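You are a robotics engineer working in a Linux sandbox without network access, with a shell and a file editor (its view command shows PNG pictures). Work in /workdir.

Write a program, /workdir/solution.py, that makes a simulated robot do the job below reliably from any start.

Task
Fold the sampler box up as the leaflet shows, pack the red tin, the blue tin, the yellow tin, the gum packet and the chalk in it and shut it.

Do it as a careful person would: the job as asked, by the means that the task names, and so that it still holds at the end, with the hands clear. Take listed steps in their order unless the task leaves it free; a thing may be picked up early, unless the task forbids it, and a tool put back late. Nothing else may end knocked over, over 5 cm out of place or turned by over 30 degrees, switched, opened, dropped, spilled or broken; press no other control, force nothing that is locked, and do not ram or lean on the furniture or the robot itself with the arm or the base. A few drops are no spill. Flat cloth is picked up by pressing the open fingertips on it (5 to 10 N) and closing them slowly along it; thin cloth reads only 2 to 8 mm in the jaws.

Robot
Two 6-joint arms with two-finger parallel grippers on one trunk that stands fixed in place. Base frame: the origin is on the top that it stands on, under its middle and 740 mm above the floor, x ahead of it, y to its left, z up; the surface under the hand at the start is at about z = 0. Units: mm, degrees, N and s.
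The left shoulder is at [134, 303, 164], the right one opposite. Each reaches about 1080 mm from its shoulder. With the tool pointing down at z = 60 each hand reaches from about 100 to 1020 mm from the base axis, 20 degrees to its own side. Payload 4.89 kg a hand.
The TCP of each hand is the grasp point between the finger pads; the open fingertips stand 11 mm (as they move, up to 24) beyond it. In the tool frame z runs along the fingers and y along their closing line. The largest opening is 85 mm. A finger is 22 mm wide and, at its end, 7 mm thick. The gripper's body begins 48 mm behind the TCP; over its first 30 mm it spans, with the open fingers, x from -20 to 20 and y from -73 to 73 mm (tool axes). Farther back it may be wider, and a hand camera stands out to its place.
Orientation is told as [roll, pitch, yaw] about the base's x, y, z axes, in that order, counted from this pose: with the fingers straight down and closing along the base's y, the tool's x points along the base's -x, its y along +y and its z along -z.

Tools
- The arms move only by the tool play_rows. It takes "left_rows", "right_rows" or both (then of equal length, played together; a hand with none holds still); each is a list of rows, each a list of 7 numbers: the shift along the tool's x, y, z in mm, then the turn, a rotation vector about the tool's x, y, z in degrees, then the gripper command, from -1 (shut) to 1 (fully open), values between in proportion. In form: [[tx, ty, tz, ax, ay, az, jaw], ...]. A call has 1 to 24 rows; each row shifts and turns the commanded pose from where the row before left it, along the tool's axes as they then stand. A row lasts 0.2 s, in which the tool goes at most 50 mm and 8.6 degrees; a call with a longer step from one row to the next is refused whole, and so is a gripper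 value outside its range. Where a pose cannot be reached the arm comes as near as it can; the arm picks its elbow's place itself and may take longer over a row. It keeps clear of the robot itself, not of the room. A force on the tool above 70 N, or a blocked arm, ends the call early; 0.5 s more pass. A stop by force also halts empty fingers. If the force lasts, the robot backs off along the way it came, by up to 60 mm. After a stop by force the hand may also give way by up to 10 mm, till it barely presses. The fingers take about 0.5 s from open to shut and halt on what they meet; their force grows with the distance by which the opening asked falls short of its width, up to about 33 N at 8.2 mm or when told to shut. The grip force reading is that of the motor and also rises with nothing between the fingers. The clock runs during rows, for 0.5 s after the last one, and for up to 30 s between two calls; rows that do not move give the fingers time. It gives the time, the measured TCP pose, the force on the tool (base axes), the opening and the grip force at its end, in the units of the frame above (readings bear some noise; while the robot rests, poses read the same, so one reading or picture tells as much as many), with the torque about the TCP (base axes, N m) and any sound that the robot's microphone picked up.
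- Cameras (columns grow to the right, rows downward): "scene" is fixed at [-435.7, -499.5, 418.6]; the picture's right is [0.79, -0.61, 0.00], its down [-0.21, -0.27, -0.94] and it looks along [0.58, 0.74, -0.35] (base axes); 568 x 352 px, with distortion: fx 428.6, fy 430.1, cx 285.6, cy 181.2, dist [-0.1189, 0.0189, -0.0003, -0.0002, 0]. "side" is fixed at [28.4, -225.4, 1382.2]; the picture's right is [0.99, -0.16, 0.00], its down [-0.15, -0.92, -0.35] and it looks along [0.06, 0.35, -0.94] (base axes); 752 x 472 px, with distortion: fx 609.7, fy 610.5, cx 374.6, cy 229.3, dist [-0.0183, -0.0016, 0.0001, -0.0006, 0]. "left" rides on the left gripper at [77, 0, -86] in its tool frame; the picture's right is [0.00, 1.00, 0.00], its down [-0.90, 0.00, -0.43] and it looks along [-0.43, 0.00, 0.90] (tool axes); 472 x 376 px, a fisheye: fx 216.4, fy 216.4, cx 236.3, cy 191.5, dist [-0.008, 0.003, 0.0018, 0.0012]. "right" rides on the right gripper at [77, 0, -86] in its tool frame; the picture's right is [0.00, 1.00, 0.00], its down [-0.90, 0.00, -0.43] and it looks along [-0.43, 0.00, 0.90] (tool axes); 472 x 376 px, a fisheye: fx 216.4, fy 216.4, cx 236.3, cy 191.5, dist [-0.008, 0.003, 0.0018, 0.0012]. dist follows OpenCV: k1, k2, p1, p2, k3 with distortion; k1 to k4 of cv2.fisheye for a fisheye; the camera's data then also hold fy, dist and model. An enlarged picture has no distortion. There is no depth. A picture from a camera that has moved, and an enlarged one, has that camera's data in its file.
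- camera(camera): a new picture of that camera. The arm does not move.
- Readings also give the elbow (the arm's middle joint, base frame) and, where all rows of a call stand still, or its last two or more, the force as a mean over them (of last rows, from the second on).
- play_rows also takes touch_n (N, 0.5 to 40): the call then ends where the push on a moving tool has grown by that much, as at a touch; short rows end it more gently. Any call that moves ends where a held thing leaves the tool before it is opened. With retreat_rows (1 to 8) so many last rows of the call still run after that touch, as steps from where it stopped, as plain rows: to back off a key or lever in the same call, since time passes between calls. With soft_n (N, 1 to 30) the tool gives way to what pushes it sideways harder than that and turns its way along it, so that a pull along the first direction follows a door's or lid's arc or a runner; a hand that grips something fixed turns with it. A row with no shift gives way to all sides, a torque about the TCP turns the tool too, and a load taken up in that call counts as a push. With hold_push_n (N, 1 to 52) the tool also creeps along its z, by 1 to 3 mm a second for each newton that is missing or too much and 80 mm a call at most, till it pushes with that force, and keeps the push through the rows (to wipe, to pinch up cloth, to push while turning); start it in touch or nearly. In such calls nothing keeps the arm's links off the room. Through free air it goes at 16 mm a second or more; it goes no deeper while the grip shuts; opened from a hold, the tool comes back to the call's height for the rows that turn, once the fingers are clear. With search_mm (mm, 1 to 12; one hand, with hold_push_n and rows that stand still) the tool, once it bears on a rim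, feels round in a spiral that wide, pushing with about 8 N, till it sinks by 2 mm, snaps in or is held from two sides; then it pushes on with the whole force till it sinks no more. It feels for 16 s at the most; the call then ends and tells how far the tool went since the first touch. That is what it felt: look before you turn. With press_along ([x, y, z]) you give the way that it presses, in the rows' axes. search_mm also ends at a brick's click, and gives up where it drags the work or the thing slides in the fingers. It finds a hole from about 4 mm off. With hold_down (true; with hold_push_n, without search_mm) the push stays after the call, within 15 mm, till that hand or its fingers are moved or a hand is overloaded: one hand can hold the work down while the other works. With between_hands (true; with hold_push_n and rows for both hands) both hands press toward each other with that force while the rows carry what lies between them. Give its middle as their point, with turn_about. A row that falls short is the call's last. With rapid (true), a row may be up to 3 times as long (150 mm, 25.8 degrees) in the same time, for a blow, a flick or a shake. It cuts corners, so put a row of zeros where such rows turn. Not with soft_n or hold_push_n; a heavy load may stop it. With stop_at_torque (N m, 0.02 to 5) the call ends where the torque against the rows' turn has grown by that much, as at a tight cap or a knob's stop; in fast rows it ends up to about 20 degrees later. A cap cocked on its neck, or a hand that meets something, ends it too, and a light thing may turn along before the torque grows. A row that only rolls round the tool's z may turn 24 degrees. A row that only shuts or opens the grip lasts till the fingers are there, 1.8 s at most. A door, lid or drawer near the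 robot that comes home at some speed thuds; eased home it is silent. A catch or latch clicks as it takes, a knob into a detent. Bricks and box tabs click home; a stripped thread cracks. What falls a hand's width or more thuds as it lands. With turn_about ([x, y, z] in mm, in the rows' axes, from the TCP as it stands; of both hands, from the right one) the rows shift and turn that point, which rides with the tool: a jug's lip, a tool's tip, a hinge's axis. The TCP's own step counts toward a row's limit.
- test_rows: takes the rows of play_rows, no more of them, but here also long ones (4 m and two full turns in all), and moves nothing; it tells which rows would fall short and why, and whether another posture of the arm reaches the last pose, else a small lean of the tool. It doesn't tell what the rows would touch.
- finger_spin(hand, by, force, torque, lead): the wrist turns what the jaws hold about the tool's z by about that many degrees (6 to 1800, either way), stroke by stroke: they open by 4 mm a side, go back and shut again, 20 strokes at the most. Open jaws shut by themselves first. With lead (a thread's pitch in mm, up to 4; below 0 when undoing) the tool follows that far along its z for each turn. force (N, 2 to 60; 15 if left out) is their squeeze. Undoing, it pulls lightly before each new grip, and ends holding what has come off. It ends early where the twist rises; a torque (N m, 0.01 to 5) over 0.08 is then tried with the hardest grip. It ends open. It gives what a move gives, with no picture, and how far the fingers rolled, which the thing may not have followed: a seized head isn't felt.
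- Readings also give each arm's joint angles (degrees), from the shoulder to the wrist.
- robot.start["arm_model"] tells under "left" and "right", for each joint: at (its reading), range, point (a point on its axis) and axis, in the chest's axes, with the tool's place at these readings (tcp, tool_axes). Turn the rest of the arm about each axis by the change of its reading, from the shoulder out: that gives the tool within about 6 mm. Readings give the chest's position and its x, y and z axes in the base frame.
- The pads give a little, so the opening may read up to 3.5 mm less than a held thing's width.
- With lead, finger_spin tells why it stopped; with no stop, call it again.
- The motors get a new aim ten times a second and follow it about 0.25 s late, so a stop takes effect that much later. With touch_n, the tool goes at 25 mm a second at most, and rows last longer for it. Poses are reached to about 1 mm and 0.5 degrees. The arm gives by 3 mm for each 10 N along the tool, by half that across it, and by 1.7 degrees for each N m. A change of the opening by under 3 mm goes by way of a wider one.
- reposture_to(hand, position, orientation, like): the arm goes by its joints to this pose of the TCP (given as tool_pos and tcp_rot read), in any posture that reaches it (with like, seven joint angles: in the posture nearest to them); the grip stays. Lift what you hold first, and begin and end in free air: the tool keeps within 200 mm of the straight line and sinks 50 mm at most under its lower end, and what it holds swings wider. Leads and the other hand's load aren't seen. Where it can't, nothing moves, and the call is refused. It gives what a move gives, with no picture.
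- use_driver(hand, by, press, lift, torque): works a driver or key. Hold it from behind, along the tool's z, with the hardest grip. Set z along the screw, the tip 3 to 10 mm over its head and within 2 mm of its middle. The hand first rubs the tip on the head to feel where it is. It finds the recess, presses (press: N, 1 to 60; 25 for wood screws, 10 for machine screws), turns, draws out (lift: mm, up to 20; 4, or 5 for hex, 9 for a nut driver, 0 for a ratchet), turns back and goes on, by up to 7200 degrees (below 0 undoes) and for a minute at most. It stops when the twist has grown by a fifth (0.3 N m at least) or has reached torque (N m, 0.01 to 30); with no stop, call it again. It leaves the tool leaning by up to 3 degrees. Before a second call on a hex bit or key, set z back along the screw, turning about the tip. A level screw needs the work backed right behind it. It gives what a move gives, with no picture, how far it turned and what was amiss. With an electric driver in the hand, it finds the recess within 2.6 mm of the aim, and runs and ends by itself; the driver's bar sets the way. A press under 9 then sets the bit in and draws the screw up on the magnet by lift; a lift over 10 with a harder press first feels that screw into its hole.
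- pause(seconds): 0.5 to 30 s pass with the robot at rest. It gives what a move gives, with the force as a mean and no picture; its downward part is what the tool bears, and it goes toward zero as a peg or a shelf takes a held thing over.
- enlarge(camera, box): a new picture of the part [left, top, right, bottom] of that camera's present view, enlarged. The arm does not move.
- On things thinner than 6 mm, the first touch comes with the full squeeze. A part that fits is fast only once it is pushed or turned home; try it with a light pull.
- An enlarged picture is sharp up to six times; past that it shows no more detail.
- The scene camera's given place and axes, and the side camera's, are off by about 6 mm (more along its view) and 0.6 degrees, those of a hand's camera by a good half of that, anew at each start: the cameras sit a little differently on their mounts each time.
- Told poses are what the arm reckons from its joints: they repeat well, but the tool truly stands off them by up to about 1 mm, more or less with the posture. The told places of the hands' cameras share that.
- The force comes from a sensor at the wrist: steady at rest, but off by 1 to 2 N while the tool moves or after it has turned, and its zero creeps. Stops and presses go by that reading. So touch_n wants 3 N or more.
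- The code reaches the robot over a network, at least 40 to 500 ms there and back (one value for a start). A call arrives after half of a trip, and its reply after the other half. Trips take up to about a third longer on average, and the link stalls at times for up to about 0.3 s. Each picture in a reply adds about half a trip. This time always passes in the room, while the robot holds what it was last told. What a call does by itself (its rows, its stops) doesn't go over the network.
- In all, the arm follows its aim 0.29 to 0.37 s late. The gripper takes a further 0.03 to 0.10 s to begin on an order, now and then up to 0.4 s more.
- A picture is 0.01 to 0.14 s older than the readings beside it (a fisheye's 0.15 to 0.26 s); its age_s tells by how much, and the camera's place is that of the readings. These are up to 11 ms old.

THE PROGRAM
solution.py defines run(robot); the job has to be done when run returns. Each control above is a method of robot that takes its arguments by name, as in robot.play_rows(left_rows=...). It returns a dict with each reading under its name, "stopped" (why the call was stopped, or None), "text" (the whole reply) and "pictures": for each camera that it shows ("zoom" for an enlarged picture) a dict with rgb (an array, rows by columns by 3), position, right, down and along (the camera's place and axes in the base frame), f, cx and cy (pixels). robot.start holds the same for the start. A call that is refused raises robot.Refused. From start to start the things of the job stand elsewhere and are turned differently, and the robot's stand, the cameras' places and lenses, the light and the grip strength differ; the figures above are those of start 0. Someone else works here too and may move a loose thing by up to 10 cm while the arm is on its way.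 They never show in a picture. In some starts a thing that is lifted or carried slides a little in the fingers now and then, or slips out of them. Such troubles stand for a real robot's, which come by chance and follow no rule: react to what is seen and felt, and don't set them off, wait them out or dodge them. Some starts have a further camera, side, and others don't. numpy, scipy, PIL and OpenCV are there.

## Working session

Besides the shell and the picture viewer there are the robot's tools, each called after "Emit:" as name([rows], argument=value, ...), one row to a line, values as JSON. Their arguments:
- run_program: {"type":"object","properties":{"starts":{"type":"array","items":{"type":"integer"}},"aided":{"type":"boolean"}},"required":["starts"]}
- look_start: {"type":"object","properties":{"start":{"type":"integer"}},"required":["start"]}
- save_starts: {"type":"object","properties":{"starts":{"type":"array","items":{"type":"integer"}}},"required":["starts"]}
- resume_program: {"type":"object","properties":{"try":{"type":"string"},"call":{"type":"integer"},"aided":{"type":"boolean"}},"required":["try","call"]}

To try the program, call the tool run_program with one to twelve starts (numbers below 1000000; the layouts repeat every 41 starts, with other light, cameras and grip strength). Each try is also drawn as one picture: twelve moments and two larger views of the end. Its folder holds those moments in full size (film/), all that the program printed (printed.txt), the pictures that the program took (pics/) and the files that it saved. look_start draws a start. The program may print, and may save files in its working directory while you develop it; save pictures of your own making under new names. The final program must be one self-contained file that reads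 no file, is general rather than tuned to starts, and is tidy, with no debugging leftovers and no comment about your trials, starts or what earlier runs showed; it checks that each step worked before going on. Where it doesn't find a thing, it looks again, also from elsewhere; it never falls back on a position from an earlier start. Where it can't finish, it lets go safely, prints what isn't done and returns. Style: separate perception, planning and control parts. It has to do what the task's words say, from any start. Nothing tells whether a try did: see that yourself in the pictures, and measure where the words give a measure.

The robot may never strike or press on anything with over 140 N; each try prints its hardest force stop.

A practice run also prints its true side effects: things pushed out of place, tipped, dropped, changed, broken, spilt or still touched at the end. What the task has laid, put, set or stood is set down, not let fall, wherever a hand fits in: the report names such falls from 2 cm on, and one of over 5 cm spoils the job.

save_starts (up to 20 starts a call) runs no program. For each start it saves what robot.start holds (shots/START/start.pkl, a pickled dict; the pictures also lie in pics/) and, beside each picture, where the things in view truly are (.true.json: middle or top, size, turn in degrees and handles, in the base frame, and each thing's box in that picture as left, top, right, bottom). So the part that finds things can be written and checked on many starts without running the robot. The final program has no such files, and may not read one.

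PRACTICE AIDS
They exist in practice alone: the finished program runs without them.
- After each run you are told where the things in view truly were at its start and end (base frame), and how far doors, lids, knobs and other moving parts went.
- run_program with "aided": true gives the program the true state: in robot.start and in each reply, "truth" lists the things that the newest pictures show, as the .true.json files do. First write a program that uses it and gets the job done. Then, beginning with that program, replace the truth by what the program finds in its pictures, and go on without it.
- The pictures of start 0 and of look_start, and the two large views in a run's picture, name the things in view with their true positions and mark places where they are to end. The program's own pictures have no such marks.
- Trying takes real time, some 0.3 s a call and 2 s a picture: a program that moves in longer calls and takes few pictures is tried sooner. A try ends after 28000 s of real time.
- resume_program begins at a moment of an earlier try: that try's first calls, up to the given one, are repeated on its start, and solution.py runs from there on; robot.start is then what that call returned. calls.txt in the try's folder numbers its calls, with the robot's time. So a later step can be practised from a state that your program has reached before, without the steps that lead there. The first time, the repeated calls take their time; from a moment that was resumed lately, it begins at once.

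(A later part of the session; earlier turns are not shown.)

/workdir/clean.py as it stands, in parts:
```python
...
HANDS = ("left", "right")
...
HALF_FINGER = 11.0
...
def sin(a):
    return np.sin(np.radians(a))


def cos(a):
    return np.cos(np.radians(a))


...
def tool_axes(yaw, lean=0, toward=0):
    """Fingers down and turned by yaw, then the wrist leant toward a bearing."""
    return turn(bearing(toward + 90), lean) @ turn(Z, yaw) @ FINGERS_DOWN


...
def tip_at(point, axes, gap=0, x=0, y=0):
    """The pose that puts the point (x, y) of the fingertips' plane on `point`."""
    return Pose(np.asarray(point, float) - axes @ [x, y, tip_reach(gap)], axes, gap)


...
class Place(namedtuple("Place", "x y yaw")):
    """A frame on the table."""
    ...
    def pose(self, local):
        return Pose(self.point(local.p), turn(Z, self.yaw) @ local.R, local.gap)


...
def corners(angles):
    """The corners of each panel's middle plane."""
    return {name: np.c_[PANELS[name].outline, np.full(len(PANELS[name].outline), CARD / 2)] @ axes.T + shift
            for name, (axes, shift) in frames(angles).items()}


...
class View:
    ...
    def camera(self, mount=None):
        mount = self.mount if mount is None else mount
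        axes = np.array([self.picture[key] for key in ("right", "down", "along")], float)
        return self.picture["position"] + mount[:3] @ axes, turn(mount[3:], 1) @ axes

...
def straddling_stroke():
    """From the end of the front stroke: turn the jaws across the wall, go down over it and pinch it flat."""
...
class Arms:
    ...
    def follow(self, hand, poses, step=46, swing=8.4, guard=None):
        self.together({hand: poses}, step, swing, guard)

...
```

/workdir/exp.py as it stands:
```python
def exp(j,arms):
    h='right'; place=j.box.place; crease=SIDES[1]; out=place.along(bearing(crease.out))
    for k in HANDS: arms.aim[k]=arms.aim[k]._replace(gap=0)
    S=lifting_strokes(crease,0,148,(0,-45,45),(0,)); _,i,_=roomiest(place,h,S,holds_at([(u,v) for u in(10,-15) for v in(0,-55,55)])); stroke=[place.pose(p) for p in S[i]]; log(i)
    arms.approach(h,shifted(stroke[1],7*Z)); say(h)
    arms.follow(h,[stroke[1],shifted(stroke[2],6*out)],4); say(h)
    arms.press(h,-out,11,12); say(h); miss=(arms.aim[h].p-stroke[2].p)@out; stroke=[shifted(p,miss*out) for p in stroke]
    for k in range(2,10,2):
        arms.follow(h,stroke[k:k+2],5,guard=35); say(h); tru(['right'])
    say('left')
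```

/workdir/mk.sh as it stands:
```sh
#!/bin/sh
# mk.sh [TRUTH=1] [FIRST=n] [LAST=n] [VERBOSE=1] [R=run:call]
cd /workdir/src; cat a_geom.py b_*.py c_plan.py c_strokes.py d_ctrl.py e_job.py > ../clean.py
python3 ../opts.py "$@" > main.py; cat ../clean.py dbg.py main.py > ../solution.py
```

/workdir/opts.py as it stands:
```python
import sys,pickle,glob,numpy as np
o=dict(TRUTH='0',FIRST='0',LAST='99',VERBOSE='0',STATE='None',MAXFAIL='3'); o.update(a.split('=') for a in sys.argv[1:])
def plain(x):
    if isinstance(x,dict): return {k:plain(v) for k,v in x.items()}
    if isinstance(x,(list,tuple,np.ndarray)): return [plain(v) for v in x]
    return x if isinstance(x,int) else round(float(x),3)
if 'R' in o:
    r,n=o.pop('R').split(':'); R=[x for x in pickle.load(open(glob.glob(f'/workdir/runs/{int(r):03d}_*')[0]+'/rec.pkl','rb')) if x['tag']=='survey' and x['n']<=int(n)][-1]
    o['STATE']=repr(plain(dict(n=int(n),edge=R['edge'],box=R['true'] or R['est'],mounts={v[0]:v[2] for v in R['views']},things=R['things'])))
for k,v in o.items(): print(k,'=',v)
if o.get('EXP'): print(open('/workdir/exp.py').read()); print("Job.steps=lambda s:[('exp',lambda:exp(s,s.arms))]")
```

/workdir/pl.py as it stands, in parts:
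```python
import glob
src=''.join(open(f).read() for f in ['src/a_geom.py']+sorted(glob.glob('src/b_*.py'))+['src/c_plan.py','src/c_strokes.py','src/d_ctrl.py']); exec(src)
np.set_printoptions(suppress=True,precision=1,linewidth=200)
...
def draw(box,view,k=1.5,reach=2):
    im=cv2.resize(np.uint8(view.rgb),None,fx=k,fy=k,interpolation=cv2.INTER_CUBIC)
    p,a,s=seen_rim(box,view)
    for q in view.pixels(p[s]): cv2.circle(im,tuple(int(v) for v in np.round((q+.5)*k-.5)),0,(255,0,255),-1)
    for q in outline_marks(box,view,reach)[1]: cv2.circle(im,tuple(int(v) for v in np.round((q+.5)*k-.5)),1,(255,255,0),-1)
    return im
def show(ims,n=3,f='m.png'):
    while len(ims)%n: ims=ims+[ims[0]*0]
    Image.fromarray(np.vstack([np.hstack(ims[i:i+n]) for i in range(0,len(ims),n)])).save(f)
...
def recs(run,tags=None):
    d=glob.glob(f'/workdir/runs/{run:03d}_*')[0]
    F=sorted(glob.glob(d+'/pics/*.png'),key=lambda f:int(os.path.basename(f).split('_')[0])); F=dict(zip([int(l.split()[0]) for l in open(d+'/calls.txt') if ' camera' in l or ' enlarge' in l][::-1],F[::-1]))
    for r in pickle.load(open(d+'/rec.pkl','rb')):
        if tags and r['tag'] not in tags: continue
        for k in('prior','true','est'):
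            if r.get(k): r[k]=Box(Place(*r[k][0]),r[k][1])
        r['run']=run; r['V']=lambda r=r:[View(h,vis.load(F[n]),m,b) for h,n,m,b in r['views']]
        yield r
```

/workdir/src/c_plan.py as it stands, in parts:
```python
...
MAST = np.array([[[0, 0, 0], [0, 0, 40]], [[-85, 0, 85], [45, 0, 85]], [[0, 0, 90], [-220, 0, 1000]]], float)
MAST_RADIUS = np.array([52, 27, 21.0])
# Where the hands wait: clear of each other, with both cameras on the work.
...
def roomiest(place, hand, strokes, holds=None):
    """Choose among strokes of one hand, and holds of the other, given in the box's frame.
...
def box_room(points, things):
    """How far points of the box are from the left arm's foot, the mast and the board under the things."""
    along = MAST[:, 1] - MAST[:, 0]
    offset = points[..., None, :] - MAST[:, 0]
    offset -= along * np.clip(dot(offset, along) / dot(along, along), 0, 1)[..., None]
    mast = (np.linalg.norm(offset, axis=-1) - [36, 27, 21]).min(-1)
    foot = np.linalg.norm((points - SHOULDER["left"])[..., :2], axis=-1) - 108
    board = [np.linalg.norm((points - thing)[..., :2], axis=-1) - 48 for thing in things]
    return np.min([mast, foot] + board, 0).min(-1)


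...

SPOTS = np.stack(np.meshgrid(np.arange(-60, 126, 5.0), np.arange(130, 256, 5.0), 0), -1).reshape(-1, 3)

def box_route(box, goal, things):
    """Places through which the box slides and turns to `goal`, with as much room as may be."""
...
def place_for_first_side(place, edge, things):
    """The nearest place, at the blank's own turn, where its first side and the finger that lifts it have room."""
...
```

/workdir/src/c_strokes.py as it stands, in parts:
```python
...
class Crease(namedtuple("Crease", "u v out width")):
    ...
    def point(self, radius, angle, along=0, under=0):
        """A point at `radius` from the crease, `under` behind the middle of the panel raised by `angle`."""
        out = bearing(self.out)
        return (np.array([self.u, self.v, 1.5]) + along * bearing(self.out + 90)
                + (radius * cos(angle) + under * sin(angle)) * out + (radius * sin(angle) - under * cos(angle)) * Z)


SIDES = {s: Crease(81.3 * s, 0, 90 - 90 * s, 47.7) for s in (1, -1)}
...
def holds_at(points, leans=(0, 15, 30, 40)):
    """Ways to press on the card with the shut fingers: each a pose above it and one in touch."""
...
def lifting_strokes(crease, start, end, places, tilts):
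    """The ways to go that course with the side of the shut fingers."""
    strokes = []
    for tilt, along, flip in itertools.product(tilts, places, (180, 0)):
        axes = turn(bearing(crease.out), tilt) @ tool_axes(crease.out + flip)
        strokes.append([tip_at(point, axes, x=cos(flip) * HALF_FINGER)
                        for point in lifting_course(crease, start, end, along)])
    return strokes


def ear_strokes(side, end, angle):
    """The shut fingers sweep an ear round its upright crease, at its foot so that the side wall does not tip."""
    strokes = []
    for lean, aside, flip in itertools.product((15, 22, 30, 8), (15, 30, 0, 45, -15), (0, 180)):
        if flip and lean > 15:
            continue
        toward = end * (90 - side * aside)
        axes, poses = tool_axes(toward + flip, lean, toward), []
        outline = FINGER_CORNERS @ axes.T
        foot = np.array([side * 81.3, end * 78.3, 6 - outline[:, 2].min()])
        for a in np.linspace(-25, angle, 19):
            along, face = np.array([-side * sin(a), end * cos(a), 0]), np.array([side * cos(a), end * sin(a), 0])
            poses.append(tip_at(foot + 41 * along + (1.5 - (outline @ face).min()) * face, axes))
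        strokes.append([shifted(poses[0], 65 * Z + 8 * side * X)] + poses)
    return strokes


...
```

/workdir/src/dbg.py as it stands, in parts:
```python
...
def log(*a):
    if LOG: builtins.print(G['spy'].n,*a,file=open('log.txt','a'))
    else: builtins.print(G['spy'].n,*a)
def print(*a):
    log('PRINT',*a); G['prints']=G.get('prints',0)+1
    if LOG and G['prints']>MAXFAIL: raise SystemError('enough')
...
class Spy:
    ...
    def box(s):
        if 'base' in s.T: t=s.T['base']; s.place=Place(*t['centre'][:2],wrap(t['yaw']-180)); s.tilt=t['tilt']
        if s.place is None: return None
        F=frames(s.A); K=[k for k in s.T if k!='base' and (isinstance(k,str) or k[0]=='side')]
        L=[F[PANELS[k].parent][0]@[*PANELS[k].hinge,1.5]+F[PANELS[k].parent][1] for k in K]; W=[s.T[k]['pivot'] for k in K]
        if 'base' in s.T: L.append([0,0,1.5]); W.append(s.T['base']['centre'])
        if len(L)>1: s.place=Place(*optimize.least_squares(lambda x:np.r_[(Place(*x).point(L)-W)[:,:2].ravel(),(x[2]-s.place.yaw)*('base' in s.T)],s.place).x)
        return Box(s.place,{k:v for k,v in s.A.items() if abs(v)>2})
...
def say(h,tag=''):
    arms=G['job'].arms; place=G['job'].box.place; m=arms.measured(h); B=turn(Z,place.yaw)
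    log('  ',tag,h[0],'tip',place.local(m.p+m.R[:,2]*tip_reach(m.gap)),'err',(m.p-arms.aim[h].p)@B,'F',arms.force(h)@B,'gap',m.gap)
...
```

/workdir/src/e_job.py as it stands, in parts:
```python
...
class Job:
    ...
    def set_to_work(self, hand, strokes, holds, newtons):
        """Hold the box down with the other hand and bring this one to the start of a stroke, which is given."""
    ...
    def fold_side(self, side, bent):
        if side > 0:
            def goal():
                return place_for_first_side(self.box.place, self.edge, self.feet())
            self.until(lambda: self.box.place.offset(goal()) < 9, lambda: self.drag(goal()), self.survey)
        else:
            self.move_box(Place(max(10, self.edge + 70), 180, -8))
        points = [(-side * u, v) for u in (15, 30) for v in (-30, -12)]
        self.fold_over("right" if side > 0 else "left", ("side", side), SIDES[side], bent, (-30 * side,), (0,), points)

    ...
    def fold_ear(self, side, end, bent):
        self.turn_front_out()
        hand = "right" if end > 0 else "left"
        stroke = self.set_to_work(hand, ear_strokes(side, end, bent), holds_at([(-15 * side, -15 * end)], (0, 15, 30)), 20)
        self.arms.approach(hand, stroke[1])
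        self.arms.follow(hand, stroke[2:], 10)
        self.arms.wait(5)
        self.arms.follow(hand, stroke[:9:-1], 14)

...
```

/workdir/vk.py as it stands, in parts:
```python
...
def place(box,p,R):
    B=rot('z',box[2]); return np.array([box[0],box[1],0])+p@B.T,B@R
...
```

View /workdir/m.png

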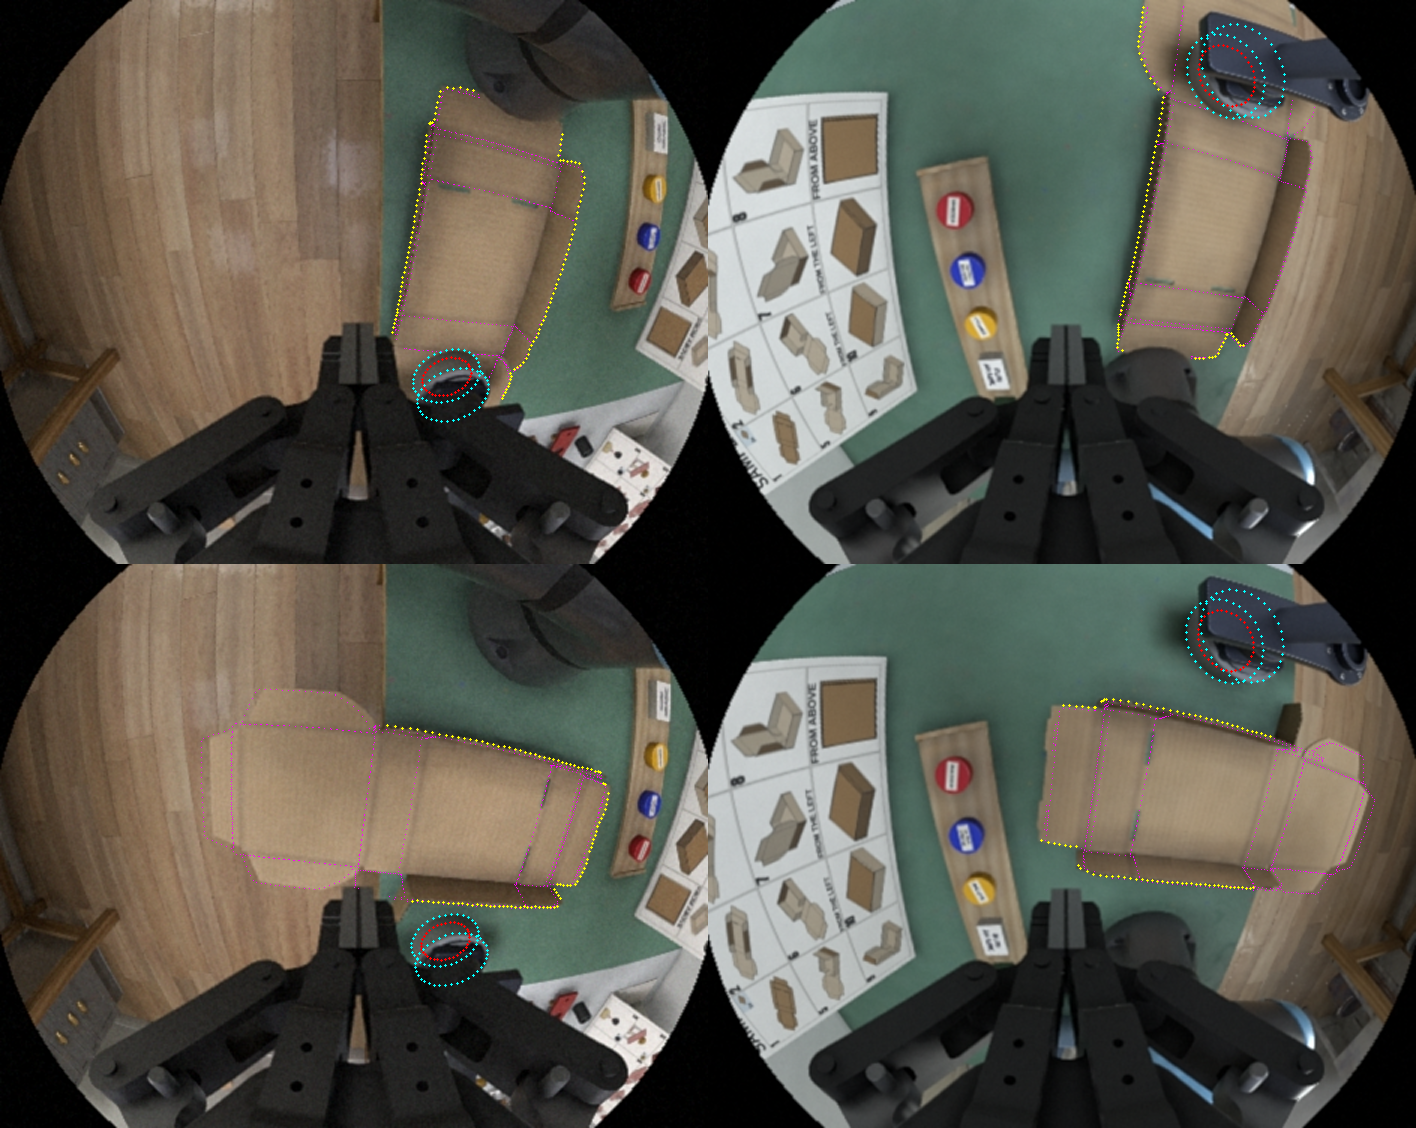

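```bash
cd /workdir && python3 - <<'E'
p='src/c_plan.py'; s=open(p).read()
s=s.replace("- [36, 27, 21]).min(-1)","- MAST_RADIUS).min(-1)").replace("np.arange(-60, 126, 5.0)","np.arange(-70, 126, 5.0)").replace("MAST_RADIUS = np.array([52,","MAST_RADIUS = np.array([55,")
open(p,'w').write(s)
p='src/c_strokes.py'; s=open(p).read()
s=s.replace("def ear_strokes(side, end, angle):","def ear_strokes(side, end, start, angle):").replace("np.linspace(-25, angle, 19)","np.linspace(min(start, 0) - 25, angle, 19)")
open(p,'w').write(s)
p='src/e_job.py'; s=open(p).read()
s=s.replace('''        stroke = self.set_to_work(hand, ear_strokes(side, end, bent), holds_at(''','''        strokes = ear_strokes(side, end, self.box.angles.get(("ear", side, end), 0), bent)
        stroke = self.set_to_work(hand, strokes, holds_at(''')
open(p,'w').write(s)
E
python3 - <<'E'
exec(open('/workdir/pl.py').read())
R=[r for r in recs(37,['survey']) if r['n'] in(173,192)]
b=R[0]['true']; T=[np.array(v[0]) for v in R[0]['things'].values()]
for p in box_route(b,Place(10,188,-96),T)[::2]: print(np.array(p),np.linalg.norm(p.point([84,-133,0])).round(),np.linalg.norm(p.point([-87,138,0])-[60,420,0]).round(),np.linalg.norm(p.point([87,138,0])-[60,420,0]).round())
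for yaw in (28,19,10,0,-15,-36):
    p=place_for_first_side(Place(100,230,yaw),-100,T)
    print(np.array(p),[roomiest(p,'right',lifting_strokes(SIDES[1],0,148,(v,),(t,)),holds_at([(-u,v+dv) for u in (15,30) for dv in(0,18)]))[0].round() for v in(-30,0) for t in(0,-15,15)])
E
```

```text
[  5.  185.  -10.2] 75.0 143.0 127.0
[ -5.  205.  -16.6] 65.0 123.0 122.0
[-25.  220.  -22.9] 65.0 118.0 117.0
[-50.  215.  -29.3] 71.0 126.0 131.0
[-60.  195.  -35.6] 79.0 127.0 166.0
[-60. 180. -42.] 90.0 122.0 199.0
[-60.  170.  -48.3] 105.0 120.0 227.0
[-55.  160.  -54.7] 116.0 121.0 256.0
[-45.  160.  -61.1] 123.0 120.0 275.0
[-35.  160.  -67.4] 129.0 127.0 295.0
[-25.  160.  -73.8] 136.0 140.0 313.0
[-15.  165.  -80.1] 144.0 153.0 326.0
[ -5.  175.  -86.5] 156.0 164.0 333.0
[  5.  185.  -92.8] 170.0 178.0 338.0
[-25. 130.  28.] [np.float64(5.0), np.float64(-3.0), np.float64(26.0), np.float64(7.0), np.float64(-15.0), np.float64(10.0)]
[ 50. 140.  19.] [np.float64(27.0), np.float64(14.0), np.float64(28.0), np.float64(25.0), np.float64(1.0), np.float64(35.0)]
[ 50. 150.  10.] [np.float64(34.0), np.float64(8.0), np.float64(34.0), np.float64(31.0), np.float64(2.0), np.float64(35.0)]
[ 50. 165.   0.] [np.float64(35.0), np.float64(20.0), np.float64(35.0), np.float64(34.0), np.float64(8.0), np.float64(35.0)]
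[ 50. 200. -15.] [np.float64(33.0), np.float64(19.0), np.float64(26.0), np.float64(25.0), np.float64(19.0), np.float64(31.0)]
[ 50. 225. -36.] [np.float64(28.0), np.float64(28.0), np.float64(-7.0), np.float64(19.0), np.float64(17.0), np.float64(10.0)]
```

```bash
cd /workdir && python3 - <<'E'
p='src/c_strokes.py'; s=open(p).read()
s=s.replace("strokes.append([tip_at(point, axes, x=cos(flip) * HALF_FINGER)","strokes.append([tip_at(point + 6 * abs(sin(tilt)) * Z, axes, x=cos(flip) * HALF_FINGER)")
open(p,'w').write(s)
p='src/e_job.py'; s=open(p).read()
s=s.replace("(-30 * side,), (0,), points)","(-30 * side,), (0, 15 * side), points)")
open(p,'w').write(s)
E
cat > L.sh <<'E'
#!/bin/sh
# L.sh [n runs] [grep -v pattern]
for d in $(ls -d /workdir/runs/* | tail -${1:-1}); do echo "== $(basename $d)"; grep -v "${2:-^$}" $d/log.txt | cut -c1-170; done
E
./mk.sh TRUTH=1 MAXFAIL=2; python3 dry.py 28 | tail -3
```

```text
246 TIGHT (-23, 'left') ['crease_lid', 'raise_lid']
247 TIGHT (-14, 'left') ['crease_lid', 'raise_lid']
== start 28 calls 314 rows 2291 cpu 18
```

Emit:
run_program(starts=[2,7,28], aided=true)

```text
start 2: the program ran to its end; ended at 1112 s after 626 calls; force stops 1, the hardest at 70 N; side effects: none; picture: runs/038_start2/film.png
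truly, at the start (base frame, mm): sampler box middle [71.0, 277.0, 2.0], turned 179.0 degrees; tin middle [324.0, 94.0, 18.0], turned 82.0 degrees; sampler box inside top [71.0, 276.0, 3.0], turned 179.0 degrees; tin middle [316.0, 163.0, 18.0], turned 97.0 degrees; tin middle [308.0, 233.0, 18.0], turned 112.0 degrees; gum packet middle [299.0, 309.0, 18.0], turned 97.0 degrees; chalk middle [290.0, 392.0, 18.0], turned 97.0 degrees; leaflet middle [516.0, 181.0, 133.0], turned -97.0 degrees; order board middle [307.0, 243.0, 7.0], turned 97.0 degrees; tube socket middle [359.0, -230.0, 21.0], turned -90.0 degrees; painting t-shirt middle [88.0, 674.0, 38.0], its own corners (two of the hem, then the upper outer ends) [[80.0, 754.0, 6.0], [91.0, 682.0, 5.0], [-10.0, 625.0, 5.0], [164.0, 729.0, 5.0]], the middle of its top edge [64.0, 586.0, 12.0], 20% lying open; sampler box left lid wing middle [162.0, 66.0, 2.0], turned to 0.0 degrees (shut 90.0, open 0.0); yoke middle [284.0, -222.0, 16.0], turned -90.0 degrees; basket middle [79.0, 678.0, 35.0], turned 180.0 degrees; sampler box left back ear middle [174.0, 170.0, 2.0], turned to 0.0 degrees (shut 90.0, open 0.0); empty paint tube middle [189.0, -198.0, 45.0], turned -90.0 degrees
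truly, at the end (base frame, mm): sampler box middle [111.0, 207.0, 2.0], turned 88.0 degrees; tin middle [324.0, 94.0, 18.0], turned 82.0 degrees; sampler box inside top [109.0, 207.0, 3.0], turned 88.0 degrees; tin middle [316.0, 163.0, 18.0], turned 97.0 degrees; tin middle [308.0, 233.0, 18.0], turned 112.0 degrees; gum packet middle [299.0, 309.0, 18.0], turned 97.0 degrees; chalk middle [290.0, 392.0, 18.0], turned 97.0 degrees; sampler box wall top middle [190.0, 205.0, 50.0], turned to 86.3 degrees (shut 90.0, open 0.0); sampler box front wall middle [193.0, 205.0, 26.0], turned to 89.4 degrees (shut 90.0, open 0.0); sampler box inner wall middle [186.0, 205.0, 26.0], turned to 92.9 degrees (shut 90.0, open 0.0); sampler box left front ear middle [188.0, 152.0, 26.0], turned to 89.6 degrees (shut 90.0, open 0.0); sampler box right front ear middle [191.0, 257.0, 26.0], turned to 89.6 degrees (shut 90.0, open 0.0); sampler box left side middle [109.0, 125.0, 26.0], turned to 89.0 degrees (shut 90.0, open 0.0); order board middle [307.0, 243.0, 7.0], turned 97.0 degrees; sampler box right side middle [113.0, 289.0, 26.0], turned to 89.0 degrees (shut 90.0, open 0.0); sampler box left back ear middle [29.0, 154.0, 26.0], turned to 85.6 degrees (shut 90.0, open 0.0)
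truly, parts that move: sampler box left lid wing turns from 90 (shut) to 0 (open) degrees: 0 at the start, 0 to 85.1 on the way, 45.7 at the end; sampler box left back ear turns from 90 (shut) to 0 (open) degrees: 0 at the start, -12.6 to 144.4 on the way, 85.6 at the end; sampler box lid turns from 90 (shut) to 0 (open) degrees: 0 at the start, -1.5 to 35.7 on the way, 17.4 at the end; sampler box back wall turns from 90 (shut) to 0 (open) degrees: -0 at the start, -1.4 to 0.3 on the way, -0 at the end; sampler box left side turns from 90 (shut) to 0 (open) degrees: 0 at the start, 0 to 140.6 on the way, 89 at the end; sampler box lid flap turns from 90 (shut) to 0 (open) degrees: 0 at the start, -0.7 to 170.2 on the way, 100.5 at the end; sampler box right lid wing turns from 90 (shut) to 0 (open) degrees: 0 at the start, 0 to 101.2 on the way, 57.8 at the end; sampler box right side turns from 90 (shut) to 0 (open) degrees: 0 at the start, 0 to 139.2 on the way, 89 at the end

start 7: the program ran to its end; ended at 828 s after 471 calls; force stops 0; side effects: sampler is still touched; picture: runs/038_start7/film.png
truly, at the start (base frame, mm): sampler box middle [146.0, 199.0, 2.0], turned 174.0 degrees; tin middle [359.0, 404.0, 18.0], turned -110.0 degrees; sampler box inside top [146.0, 197.0, 3.0], turned 174.0 degrees; tin middle [354.0, 334.0, 18.0], turned -95.0 degrees; tin middle [348.0, 264.0, 18.0], turned -80.0 degrees; gum packet middle [342.0, 187.0, 18.0], turned -95.0 degrees; chalk middle [335.0, 105.0, 18.0], turned -95.0 degrees; leaflet middle [601.0, 241.0, 133.0], turned -97.0 degrees; tube socket middle [409.0, -230.0, 21.0], turned -90.0 degrees; yoke middle [334.0, -222.0, 16.0], turned -90.0 degrees; sampler box left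 back ear middle [240.0, 83.0, 2.0], turned to 0.0 degrees (shut 90.0, open 0.0); sampler box left lid wing middle [219.0, -19.0, 2.0], turned to 0.0 degrees (shut 90.0, open 0.0); empty paint tube middle [239.0, -198.0, 45.0], turned -90.0 degrees; order board middle [347.0, 254.0, 7.0], turned -95.0 degrees; sampler box left side middle [251.0, 188.0, 2.0], turned to 0.0 degrees (shut 90.0, open 0.0); painting t-shirt middle [138.0, 674.0, 38.0], its own corners (two of the hem, then the upper outer ends) [[130.0, 754.0, 6.0], [141.0, 682.0, 5.0], [40.0, 625.0, 5.0], [214.0, 729.0, 5.0]], the middle of its top edge [114.0, 586.0, 12.0], 20% lying open
truly, at the end (base frame, mm): sampler box middle [52.0, 190.0, 1.0], turned 86.0 degrees; tin middle [359.0, 404.0, 18.0], turned -110.0 degrees; sampler box inside top [50.0, 190.0, 3.0], turned 86.0 degrees; tin middle [354.0, 334.0, 18.0], turned -95.0 degrees; tin middle [348.0, 264.0, 18.0], turned -80.0 degrees; gum packet middle [342.0, 187.0, 18.0], turned -95.0 degrees; chalk middle [335.0, 105.0, 18.0], turned -95.0 degrees; sampler box wall top middle [165.0, 182.0, 41.0], turned to 51.0 degrees (shut 90.0, open 0.0); sampler box right back ear middle [-25.0, 254.0, 29.0], turned to 83.5 degrees (shut 90.0, open 0.0); sampler box left back ear middle [-33.0, 137.0, 29.0], turned to 84.2 degrees (shut 90.0, open 0.0); sampler box front wall middle [150.0, 183.0, 19.0], turned to 47.6 degrees (shut 90.0, open 0.0); sampler box back wall middle [-53.0, 197.0, 2.0], turned to 0.3 degrees (shut 90.0, open 0.0); sampler box right side middle [58.0, 274.0, 25.0], turned to 81.8 degrees (shut 90.0, open 0.0); sampler box left side middle [46.0, 105.0, 25.0], turned to 82.3 degrees (shut 90.0, open 0.0); sampler box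 inner wall middle [142.0, 183.0, 52.0], turned to 61.7 degrees (shut 90.0, open 0.0); sampler box left front ear middle [128.0, 128.0, 29.0], turned to 85.7 degrees (shut 90.0, open 0.0)
truly, parts that move: sampler box left back ear turns from 90 (shut) to 0 (open) degrees: 0 at the start, -12.3 to 145.9 on the way, 84.2 at the end; sampler box left lid wing turns from 90 (shut) to 0 (open) degrees: 0 at the start, 0 to 0 on the way, 0 at the end; sampler box left side turns from 90 (shut) to 0 (open) degrees: 0 at the start, 0 to 140.5 on the way, 82.3 at the end; sampler box right side turns from 90 (shut) to 0 (open) degrees: 0 at the start, 0 to 139.5 on the way, 81.8 at the end; sampler box right back ear turns from 90 (shut) to 0 (open) degrees: 0 at the start, -10.2 to 145 on the way, 83.5 at the end; sampler box right front ear turns from 90 (shut) to 0 (open) degrees: -0 at the start, -10.3 to 144.7 on the way, 84.7 at the end; sampler box right lid wing turns from 90 (shut) to 0 (open) degrees: 0 at the start, 0 to 0.2 on the way, 0.2 at the end; sampler box back wall turns from 90 (shut) to 0 (open) degrees: -0 at the start, -1 to 0.3 on the way, 0.3 at the end

start 28: the program ran to its end; ended at 700 s after 431 calls; force stops 0; side effects: sampler is still touched; picture: runs/038_start28/film.png
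truly, at the start (base frame, mm): sampler box middle [52.0, 188.0, 2.0], turned -152.0 degrees; tin middle [295.0, 479.0, 18.0], turned -111.0 degrees; sampler box inside top [52.0, 186.0, 3.0], turned -152.0 degrees; tin middle [288.0, 409.0, 18.0], turned -96.0 degrees; tin middle [280.0, 340.0, 18.0], turned -81.0 degrees; gum packet middle [272.0, 263.0, 18.0], turned -96.0 degrees; chalk middle [264.0, 181.0, 18.0], turned -96.0 degrees; painting t-shirt middle [88.0, 674.0, 38.0], its own corners (two of the hem, then the upper outer ends) [[80.0, 754.0, 6.0], [91.0, 682.0, 5.0], [-10.0, 625.0, 5.0], [164.0, 729.0, 5.0]], the middle of its top edge [64.0, 586.0, 12.0], 20% lying open; basket middle [79.0, 678.0, 35.0], turned 180.0 degrees; leaflet middle [490.0, 211.0, 133.0], turned -92.0 degrees; sampler box left lid wing middle [234.0, 48.0, 2.0], turned to 0.0 degrees (shut 90.0, open 0.0); tube socket middle [359.0, -230.0, 21.0], turned -90.0 degrees; yoke middle [284.0, -222.0, 16.0], turned -90.0 degrees; sampler box lid flap middle [194.0, -79.0, 2.0], turned to 0.0 degrees (shut 90.0, open 0.0); sampler box left back ear middle [194.0, 145.0, 2.0], turned to 0.0 degrees (shut 90.0, open 0.0); empty paint tube middle [189.0, -198.0, 45.0], turned -90.0 degrees
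truly, at the end (base frame, mm): sampler box middle [9.0, 185.0, 1.0], turned 84.0 degrees; tin middle [295.0, 479.0, 18.0], turned -111.0 degrees; sampler box inside top [8.0, 186.0, 3.0], turned 84.0 degrees; tin middle [288.0, 409.0, 18.0], turned -96.0 degrees; tin middle [280.0, 340.0, 18.0], turned -81.0 degrees; gum packet middle [272.0, 263.0, 18.0], turned -96.0 degrees; chalk middle [264.0, 181.0, 18.0], turned -96.0 degrees; sampler box wall top middle [118.0, 173.0, 43.0], turned to 48.9 degrees (shut 90.0, open 0.0); sampler box left back ear middle [-78.0, 137.0, 29.0], turned to 83.3 degrees (shut 90.0, open 0.0); sampler box right back ear middle [-65.0, 252.0, 29.0], turned to 83.5 degrees (shut 90.0, open 0.0); sampler box back wall middle [-96.0, 197.0, 2.0], turned to 0.3 degrees (shut 90.0, open 0.0); sampler box front wall middle [105.0, 175.0, 21.0], turned to 53.2 degrees (shut 90.0, open 0.0); sampler box left side middle [0.0, 101.0, 25.0], turned to 82.6 degrees (shut 90.0, open 0.0); sampler box right side middle [19.0, 270.0, 25.0], turned to 82.4 degrees (shut 90.0, open 0.0); sampler box inner wall middle [95.0, 176.0, 53.0], turned to 62.0 degrees (shut 90.0, open 0.0); sampler box right front ear middle [96.0, 232.0, 29.0], turned to 84.5 degrees (shut 90.0, open 0.0)
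truly, parts that move: sampler box left lid wing turns from 90 (shut) to 0 (open) degrees: 0 at the start, 0 to 0.2 on the way, 0.2 at the end; sampler box lid flap turns from 90 (shut) to 0 (open) degrees: 0 at the start, 0 to 0 on the way, 0 at the end; sampler box left back ear turns from 90 (shut) to 0 (open) degrees: 0 at the start, -8.2 to 144.3 on the way, 83.3 at the end; sampler box back wall turns from 90 (shut) to 0 (open) degrees: -0 at the start, -1.4 to 0.3 on the way, 0.3 at the end; sampler box left side turns from 90 (shut) to 0 (open) degrees: 0 at the start, -0.1 to 138.5 on the way, 82.6 at the end; sampler box lid turns from 90 (shut) to 0 (open) degrees: 0 at the start, -1.7 to 0.1 on the way, -1.7 at the end; sampler box right back ear turns from 90 (shut) to 0 (open) degrees: 0 at the start, -11.5 to 144.5 on the way, 83.5 at the end; sampler box left front ear turns from 90 (shut) to 0 (open) degrees: -0 at the start, -8.2 to 144 on the way, 84.1 at the end
```

```bash
cd /workdir; ./L.sh 3
```

```text
== 038_start2
0 STEP find the blank t=0
34 BLANK [ 71.4 277.2  -1.1]  | err [ 0.4 -0.1 -0. ]  edge -98.0 [ 0.1  0.4 -4.3 -0.5 -0.1  0.1] [ 3.6 -2.3 -3.3  0.5 -0.2 -0.2]
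34 STEP find the things t=65
37 STEP fold up the sides and their ears t=73
60 S [ 53.4 201.2  -3.3]  | err [ -3.4 -36.2   2.2] 
83 S [ 51.  180.2  -3.6]  | err [ -1.  -10.2   0.3] 
106 S [ 50.6 174.2  -3.7]  | err [-0.6 -4.2  0.1] 
143 S [ 49.  173.8  -3.6] s+=82 | err [ 1.6  0.4 -0.1] 
163 S [ 10.6 180.1  -8.1]  | err [-0.6 -0.1  0.1] 
198 S [ 11.4 180.7  -7.9] s-=81 | err [-0.8 -0.6 -0.2] 
198    room right 13
219 S [  9.5 187.4 -96. ]  | err [0.5 0.6 0. ] 
247 S [  9.3 187.  -95.8] e++=85 | err [ 0.2  0.4 -0.2] 
275 S [  9.  186.8 -95.8] e-+=85 | err [0.3 0.1 0. ] 
306 S [  9.3 187.4 -96. ] e--=84 | err [-0.3 -0.6  0.2] 
337 S [  9.7 187.7 -95.9] e+-=84 | err [-0.3 -0.3 -0.1] 
337 STEP lock the front wall t=600
375   !! None click, click [array([-1.2, -2.7, 10.6])]
384 S [ 10.  188.7 -95.9] e-+=90 front=89 top=88 inner=92 e++=90 | err [-0.3 -1.   0. ] top:4 inner:-3 s+:9 s-:9
384 STEP crease the lid t=687
404 S [105.4 204.3 -91.7] s+=89 s-=89 | err [-0.4  0.7 -0.3] s+:-9 s-:-9
442 S [106.3 202.2 -92.8] w+=46 | err [-0.9  2.1  1.1] w+:6
464   !! stopped in row 19 (left hand): the force on the tool changed by as much as was asked; the commanded pose now lies on the row's line, as far along as t None [arra
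464 PRINT Trying again: a move was stopped: stopped in row 19 (left hand): the force on the tool changed by as much as was asked; the commanded pose now lies on the row's
473 S [107.7 197.8 -89.2] w-=43 | err [-1.4  4.5 -3.7] w-:-43
493 S [105.7 203.6 -91.8]  | err [-0.7  1.4 -0.2] 
526 S [106.2 203.6 -91.8] w-=58 | err [-0.6 -0.  -0. ] w-:-6
550   !! stopped in row 17 (right hand): the force on the tool passed its limit at 70 N (the readings are from after the stop); the commanded pose is now the m None [arra
550 PRINT Trying again: a move was stopped: stopped in row 17 (right hand): the force on the tool passed its limit at 70 N (the readings are from after the stop); the com
559 S [110.3 206.  -91.4] flap=37 | err [-4.1 -2.4 -0.4] flap:-37
592 S [110.6 206.2 -91.6] flap=101 | err [-0.3 -0.2  0.2] flap:-4
592    room left 14
621 S [126.2 206.4 -92.3] lid=17 | err [-15.6  -0.2   0.6] back:46
626   GLANCE says moved 17
626 PRINT Trying again: truth: moved
626 END t=1111 real 1096
== 038_start28
0 STEP find the blank t=0
38 BLANK [ 51.6 187.6  28.2]  | err [-0.2 -0.3  0.2]  edge -100.0 [-1.7  1.2 -2.2 -0.  -0.2 -0.3] [-1.  -3.1  2.   0.3 -0.  -0. ]
38 STEP find the things t=62
41 STEP fold up the sides and their ears t=70
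59   !! stopped in row 4 (right hand): the held thing left the tool; the commanded pose is now the measured one None [array([0.3, 0.1, 0.1])]
66 S [-31.5 128.2  28.8]  | err [ 6.5  1.8 -0.6] 
101 S [-32.4 127.4  28.8] s+=80 | err [ 1.   0.8 -0. ] 
121 S [ 11.1 180.1  -8.2]  | err [-1.1 -0.1  0.2] 
155 S [ 12.4 180.7  -7.9] s-=82 | err [-1.3 -0.6 -0.4] 
155    room right 13
176 S [ 10.5 186.6 -96. ]  | err [-0.5  1.4  0. ] 
204 S [ 10.3 186.3 -96.1] e++=84 | err [0.2 0.3 0.1] 
232 S [ 10.  186.1 -96.1] e-+=85 | err [0.3 0.1 0. ] 
264 S [ 10.  186.6 -96. ] e--=84 | err [ 0.  -0.5 -0.1] 
295 S [ 10.3 186.8 -96.2] e+-=84 | err [-0.3 -0.2  0.1] 
295 STEP lock the front wall t=495
345 S [  9.9 186.5 -96.6] e-+=90 top=70 front=90 inner=108 e++=90 | err [0.5 0.2 0.4] top:21 inner:-20 s+:10 s-:9
367    press r 15 went 14.7 F [2.2 0.3 2.9] False
367 PRINT Trying again: the panel's edge was not felt
376 S [  9.6 186.4 -96.5] e-+=85 s+=88 s-=88 top=49 front=53 inner=62 e++=84 | err [ 0.3  0.2 -0.1] front:36 top:21 inner:46 s+:-10 e++:6 s-:-8 e-+:5
398    press r 15 went 14.9 F [2.  0.1 2.9] False
398 PRINT Trying again: the panel's edge was not felt
407 S [  9.4 186.  -96.2] s+=83 s-=83 | err [ 0.2  0.4 -0.2] s+:6 s-:6
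431    press r 15 went 14.0 F [ 2.4 -0.8  3.2] False
431 PRINT Trying again: the panel's edge was not felt
431 END t=700 real 652
== 038_start7
0 STEP find the blank t=0
38 BLANK [145.8 198.6  -6.1]  | err [ 0.1 -0.2  0.3]  edge -48.0 [-1.6 -3.   8.9  0.1 -0.3 -0.1] [ 0.3  1.9  9.5  0.2 -0.   0.2]
38 STEP find the things t=67
41 STEP fold up the sides and their ears t=76
58   !! stopped in row 4 (right hand): the held thing left the tool; the commanded pose is now the measured one None [array([ 0. ,  0.2, -0.1])]
65 S [ 47.8 183.2  -2.1]  | err [ 2.2 -8.2 -4. ] 
87 S [ 50.8 174.8  -2.1]  | err [-0.8 -4.8 -0. ] 
124 S [ 49.2 173.6  -2.3] s+=82 | err [1.6 1.2 0.2] 
141 S [ 22.3 179.9  -8.2]  | err [-0.3  0.1  0.2] 
179 S [ 23.9 180.9  -7.7] s-=81 | err [-1.6 -0.9 -0.5] 
197 S [ 50.2 186.6 -95.7]  | err [-0.2  1.4 -0.3] 
228 S [ 50.  186.  -95.8] e++=86 | err [0.2 0.6 0.1] 
259 S [ 50.  186.  -95.8] e-+=85 | err [ 0. -0.  0.] 
289 S [ 50.  186.1 -95.7] e--=85 | err [ 0.  -0.1 -0.1] 
320 S [ 50.  186.2 -95.6] e+-=85 | err [ 0.  -0.1 -0.1] 
320 STEP lock the front wall t=577
363    press r 30 went 26.2 F [0.4 0.3 0.7] False
370 S [105.2 171.3 -89.9] s+=88 front=89 s-=88 e++=90 top=70 e-+=90 inner=104 | err [-55.3  14.9  -5.6] top:21 inner:-16
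375 PRINT Trying again: truth: moved
380 S [117.2 179.8 -90. ] s+=83 front=53 s-=83 e++=86 top=50 e-+=85 inner=61 | err [-11.9  -8.6   0. ] front:36 top:20 inner:43 s+:6 e++:4 s-:5 e-+:5
400 S [ 54.1 192.3 -93.8] front=51 | err [-4.1 -4.3 -2.2] 
420 S [ 52.  191.1 -94.3] front=48 | err [-2.  -3.1 -1.7] 
440    press r 15 went 14.1 F [ 2.3 -0.2  3.8] False
440 PRINT Trying again: the panel's edge was not felt
449 S [ 52.1 190.4 -94.2]  | err [-0.1  0.6 -0.1] 
471    press r 15 went 14.4 F [2.6 0.5 3.4] False
471 PRINT Trying again: the panel's edge was not felt
471 END t=828 real 768
```

```bash
cd /workdir && sed -n 314,345p runs/038_start28/calls.txt | awk '{printf "%s:%s%s ",$1,$2,substr($4,1,2)}'; echo; sed -n 340,370p runs/038_start7/calls.txt | awk '{printf "%s:%s%s ",$1,$2,substr($4,1,2)}'; python3 - <<'E'
exec(open('/workdir/pl.py').read())
s=open('pl.py').read().replace("d=glob.glob(f'/workdir/runs/{run:03d}_*')[0]","d=glob.glob(f'/workdir/runs/{run:03d}_*' if isinstance(run,int) else '/workdir/runs/%03d_start%d'%run)[0]"); open('pl.py','w').write(s); exec(s)
s=open('opts.py').read().replace("glob.glob(f'/workdir/runs/{int(r):03d}_*')[0]","'/workdir/runs/'+r"); open('opts.py','w').write(s)
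R=[r for r in recs((38,28),['survey']) if r['n']==345]+[r for r in recs((38,7),['survey']) if r['n']==370]+[r for r in recs((38,2),['survey']) if r['n']==621]
show([draw(r['true'],r['V']()[k],1) for k in(0,1) for r in R],3)
E
```

```text
314:523.1pl 315:524.0pl 316:524.9pl 317:525.9pl 318:531.4pl 319:537.0pl 320:539.1pl 321:540.6pl 322:542.2pl 323:545.5pl 324:551.1pl 325:555.2pl 326:556.5pl 327:558.1pl 328:559.4pl 329:560.8pl 330:562.1pl 331:563.0pl 332:564.0pl 333:564.9pl 334:566.0pa 335:567.4pl 336:568.7pl 337:569.8pl 338:570.8pl 339:572.3pl 340:573.4pl 341:574.4pl 342:576.3pl 343:577.3pa 344:577.4ca 345:577.5ca 
340:611.5pl 341:612.6pl 342:613.7pl 343:619.3pl 344:625.0pl 345:627.3pl 346:629.0pl 347:630.7pl 348:635.5pl 349:641.9pl 350:646.1pl 351:648.0pl 352:649.7pl 353:651.2pl 354:652.6pl 355:654.1pl 356:655.2pl 357:656.3pl 358:657.3pl 359:658.6pa 360:660.1pl 361:661.5pl 362:663.0pl 363:664.5pl 364:666.2pl 365:667.4pl 366:668.5pl 367:670.4pl 368:671.7pa 369:671.9ca 370:672.3ca 
```

View /workdir/m.png

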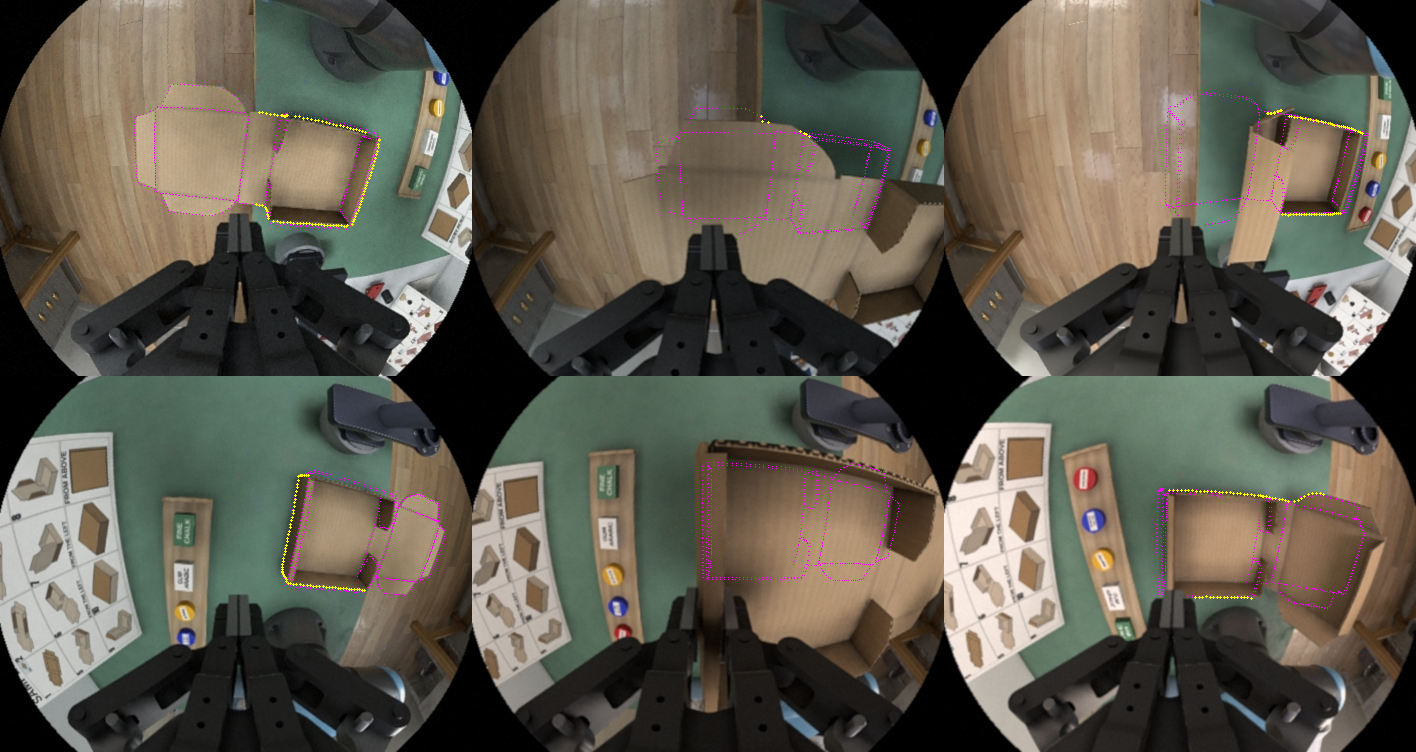

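```bash
cd /workdir && cat > exp.py <<'E'
def exp(j,arms):
    h='right'; place=j.box.place; sp=G['spy']
    for k in HANDS: arms.aim[k]=arms.aim[k]._replace(gap=0)
    def T():
        sp.camera(camera='right'); A=sp.A; sp.box(); tip=corners(A)['tab',1][2]; say(h,f"{A['front']} {A['top']} {A['inner']} tab {tip[1:]} tilt {sp.tilt}")
    S=straddling_stroke()
    arms.follow(h,[place.pose(p) for p in S[:8]],4); T()
    for v,z,g in((73,9,24),(75,10,20),(77,11,14),(78.8,12,0),(78.8,12,0),(78.8,8,0),(78.8,5,0),(78.8,2,0),(78.8,-1,0),(78.8,-3,0),(78.8,0,3),(78.8,1,6),(78.8,5,10),(78.8,6,20)):
        arms.follow(h,[place.pose(tip_at([0,v,z],tool_axes(180),g))],4); T()
E
./mk.sh TRUTH=1 R=038_start28:323 EXP=1
```

```text
(no output)
```

Emit:
resume_program(try="038_start28", call=323, aided=true)

```text
start 28: the program ran to its end; ended at 573 s after 31 calls; force stops 0; side effects: none; picture: runs/039_start28/film.png
truly, at the start (base frame, mm): sampler box middle [52.0, 188.0, 2.0], turned -152.0 degrees; tin middle [295.0, 479.0, 18.0], turned -111.0 degrees; sampler box inside top [52.0, 186.0, 3.0], turned -152.0 degrees; tin middle [288.0, 409.0, 18.0], turned -96.0 degrees; tin middle [280.0, 340.0, 18.0], turned -81.0 degrees; gum packet middle [272.0, 263.0, 18.0], turned -96.0 degrees; chalk middle [264.0, 181.0, 18.0], turned -96.0 degrees; painting t-shirt middle [88.0, 674.0, 38.0], its own corners (two of the hem, then the upper outer ends) [[80.0, 754.0, 6.0], [91.0, 682.0, 5.0], [-10.0, 625.0, 5.0], [164.0, 729.0, 5.0]], the middle of its top edge [64.0, 586.0, 12.0], 20% lying open; basket middle [79.0, 678.0, 35.0], turned 180.0 degrees; leaflet middle [490.0, 211.0, 133.0], turned -92.0 degrees; sampler box left lid wing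 middle [234.0, 48.0, 2.0], turned to 0.0 degrees (shut 90.0, open 0.0); tube socket middle [359.0, -230.0, 21.0], turned -90.0 degrees; yoke middle [284.0, -222.0, 16.0], turned -90.0 degrees; sampler box lid flap middle [194.0, -79.0, 2.0], turned to 0.0 degrees (shut 90.0, open 0.0); sampler box left back ear middle [194.0, 145.0, 2.0], turned to 0.0 degrees (shut 90.0, open 0.0); empty paint tube middle [189.0, -198.0, 45.0], turned -90.0 degrees
truly, at the end (base frame, mm): sampler box middle [12.0, 188.0, 2.0], turned 84.0 degrees; tin middle [295.0, 479.0, 18.0], turned -111.0 degrees; sampler box inside top [10.0, 188.0, 3.0], turned 84.0 degrees; tin middle [288.0, 409.0, 18.0], turned -96.0 degrees; tin middle [280.0, 340.0, 18.0], turned -81.0 degrees; gum packet middle [272.0, 263.0, 18.0], turned -96.0 degrees; chalk middle [264.0, 181.0, 18.0], turned -96.0 degrees; sampler box inner wall middle [86.0, 180.0, 27.0], turned to 99.4 degrees (shut 90.0, open 0.0); sampler box front wall middle [93.0, 179.0, 26.0], turned to 89.5 degrees (shut 90.0, open 0.0); sampler box wall top middle [90.0, 179.0, 50.0], turned to 79.6 degrees (shut 90.0, open 0.0); sampler box left front ear middle [84.0, 127.0, 26.0], turned to 89.6 degrees (shut 90.0, open 0.0); sampler box right front ear middle [95.0, 232.0, 26.0], turned to 89.6 degrees (shut 90.0, open 0.0); sampler box left side middle [3.0, 106.0, 26.0], turned to 88.8 degrees (shut 90.0, open 0.0); sampler box right side middle [20.0, 269.0, 26.0], turned to 88.8 degrees (shut 90.0, open 0.0); sampler box left back ear middle [-75.0, 141.0, 26.0], turned to 83.4 degrees (shut 90.0, open 0.0); sampler box right back ear middle [-63.0, 251.0, 27.0], turned to 83.5 degrees (shut 90.0, open 0.0)
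truly, parts that move: sampler box left lid wing turns from 90 (shut) to 0 (open) degrees: 0 at the start, 0 to 0.2 on the way, 0.2 at the end; sampler box lid flap turns from 90 (shut) to 0 (open) degrees: 0 at the start, 0 to 0 on the way, 0 at the end; sampler box left back ear turns from 90 (shut) to 0 (open) degrees: 0 at the start, -8.2 to 144.3 on the way, 83.4 at the end; sampler box back wall turns from 90 (shut) to 0 (open) degrees: -0 at the start, -1.4 to 0.3 on the way, 0 at the end; sampler box left side turns from 90 (shut) to 0 (open) degrees: 0 at the start, -0.1 to 138.5 on the way, 88.8 at the end; sampler box lid turns from 90 (shut) to 0 (open) degrees: 0 at the start, -1.4 to 0.1 on the way, -1.4 at the end; sampler box right back ear turns from 90 (shut) to 0 (open) degrees: 0 at the start, -11.5 to 144.5 on the way, 83.5 at the end; sampler box left front ear turns from 90 (shut) to 0 (open) degrees: -0 at the start, -8.2 to 144 on the way, 89.6 at the end
```

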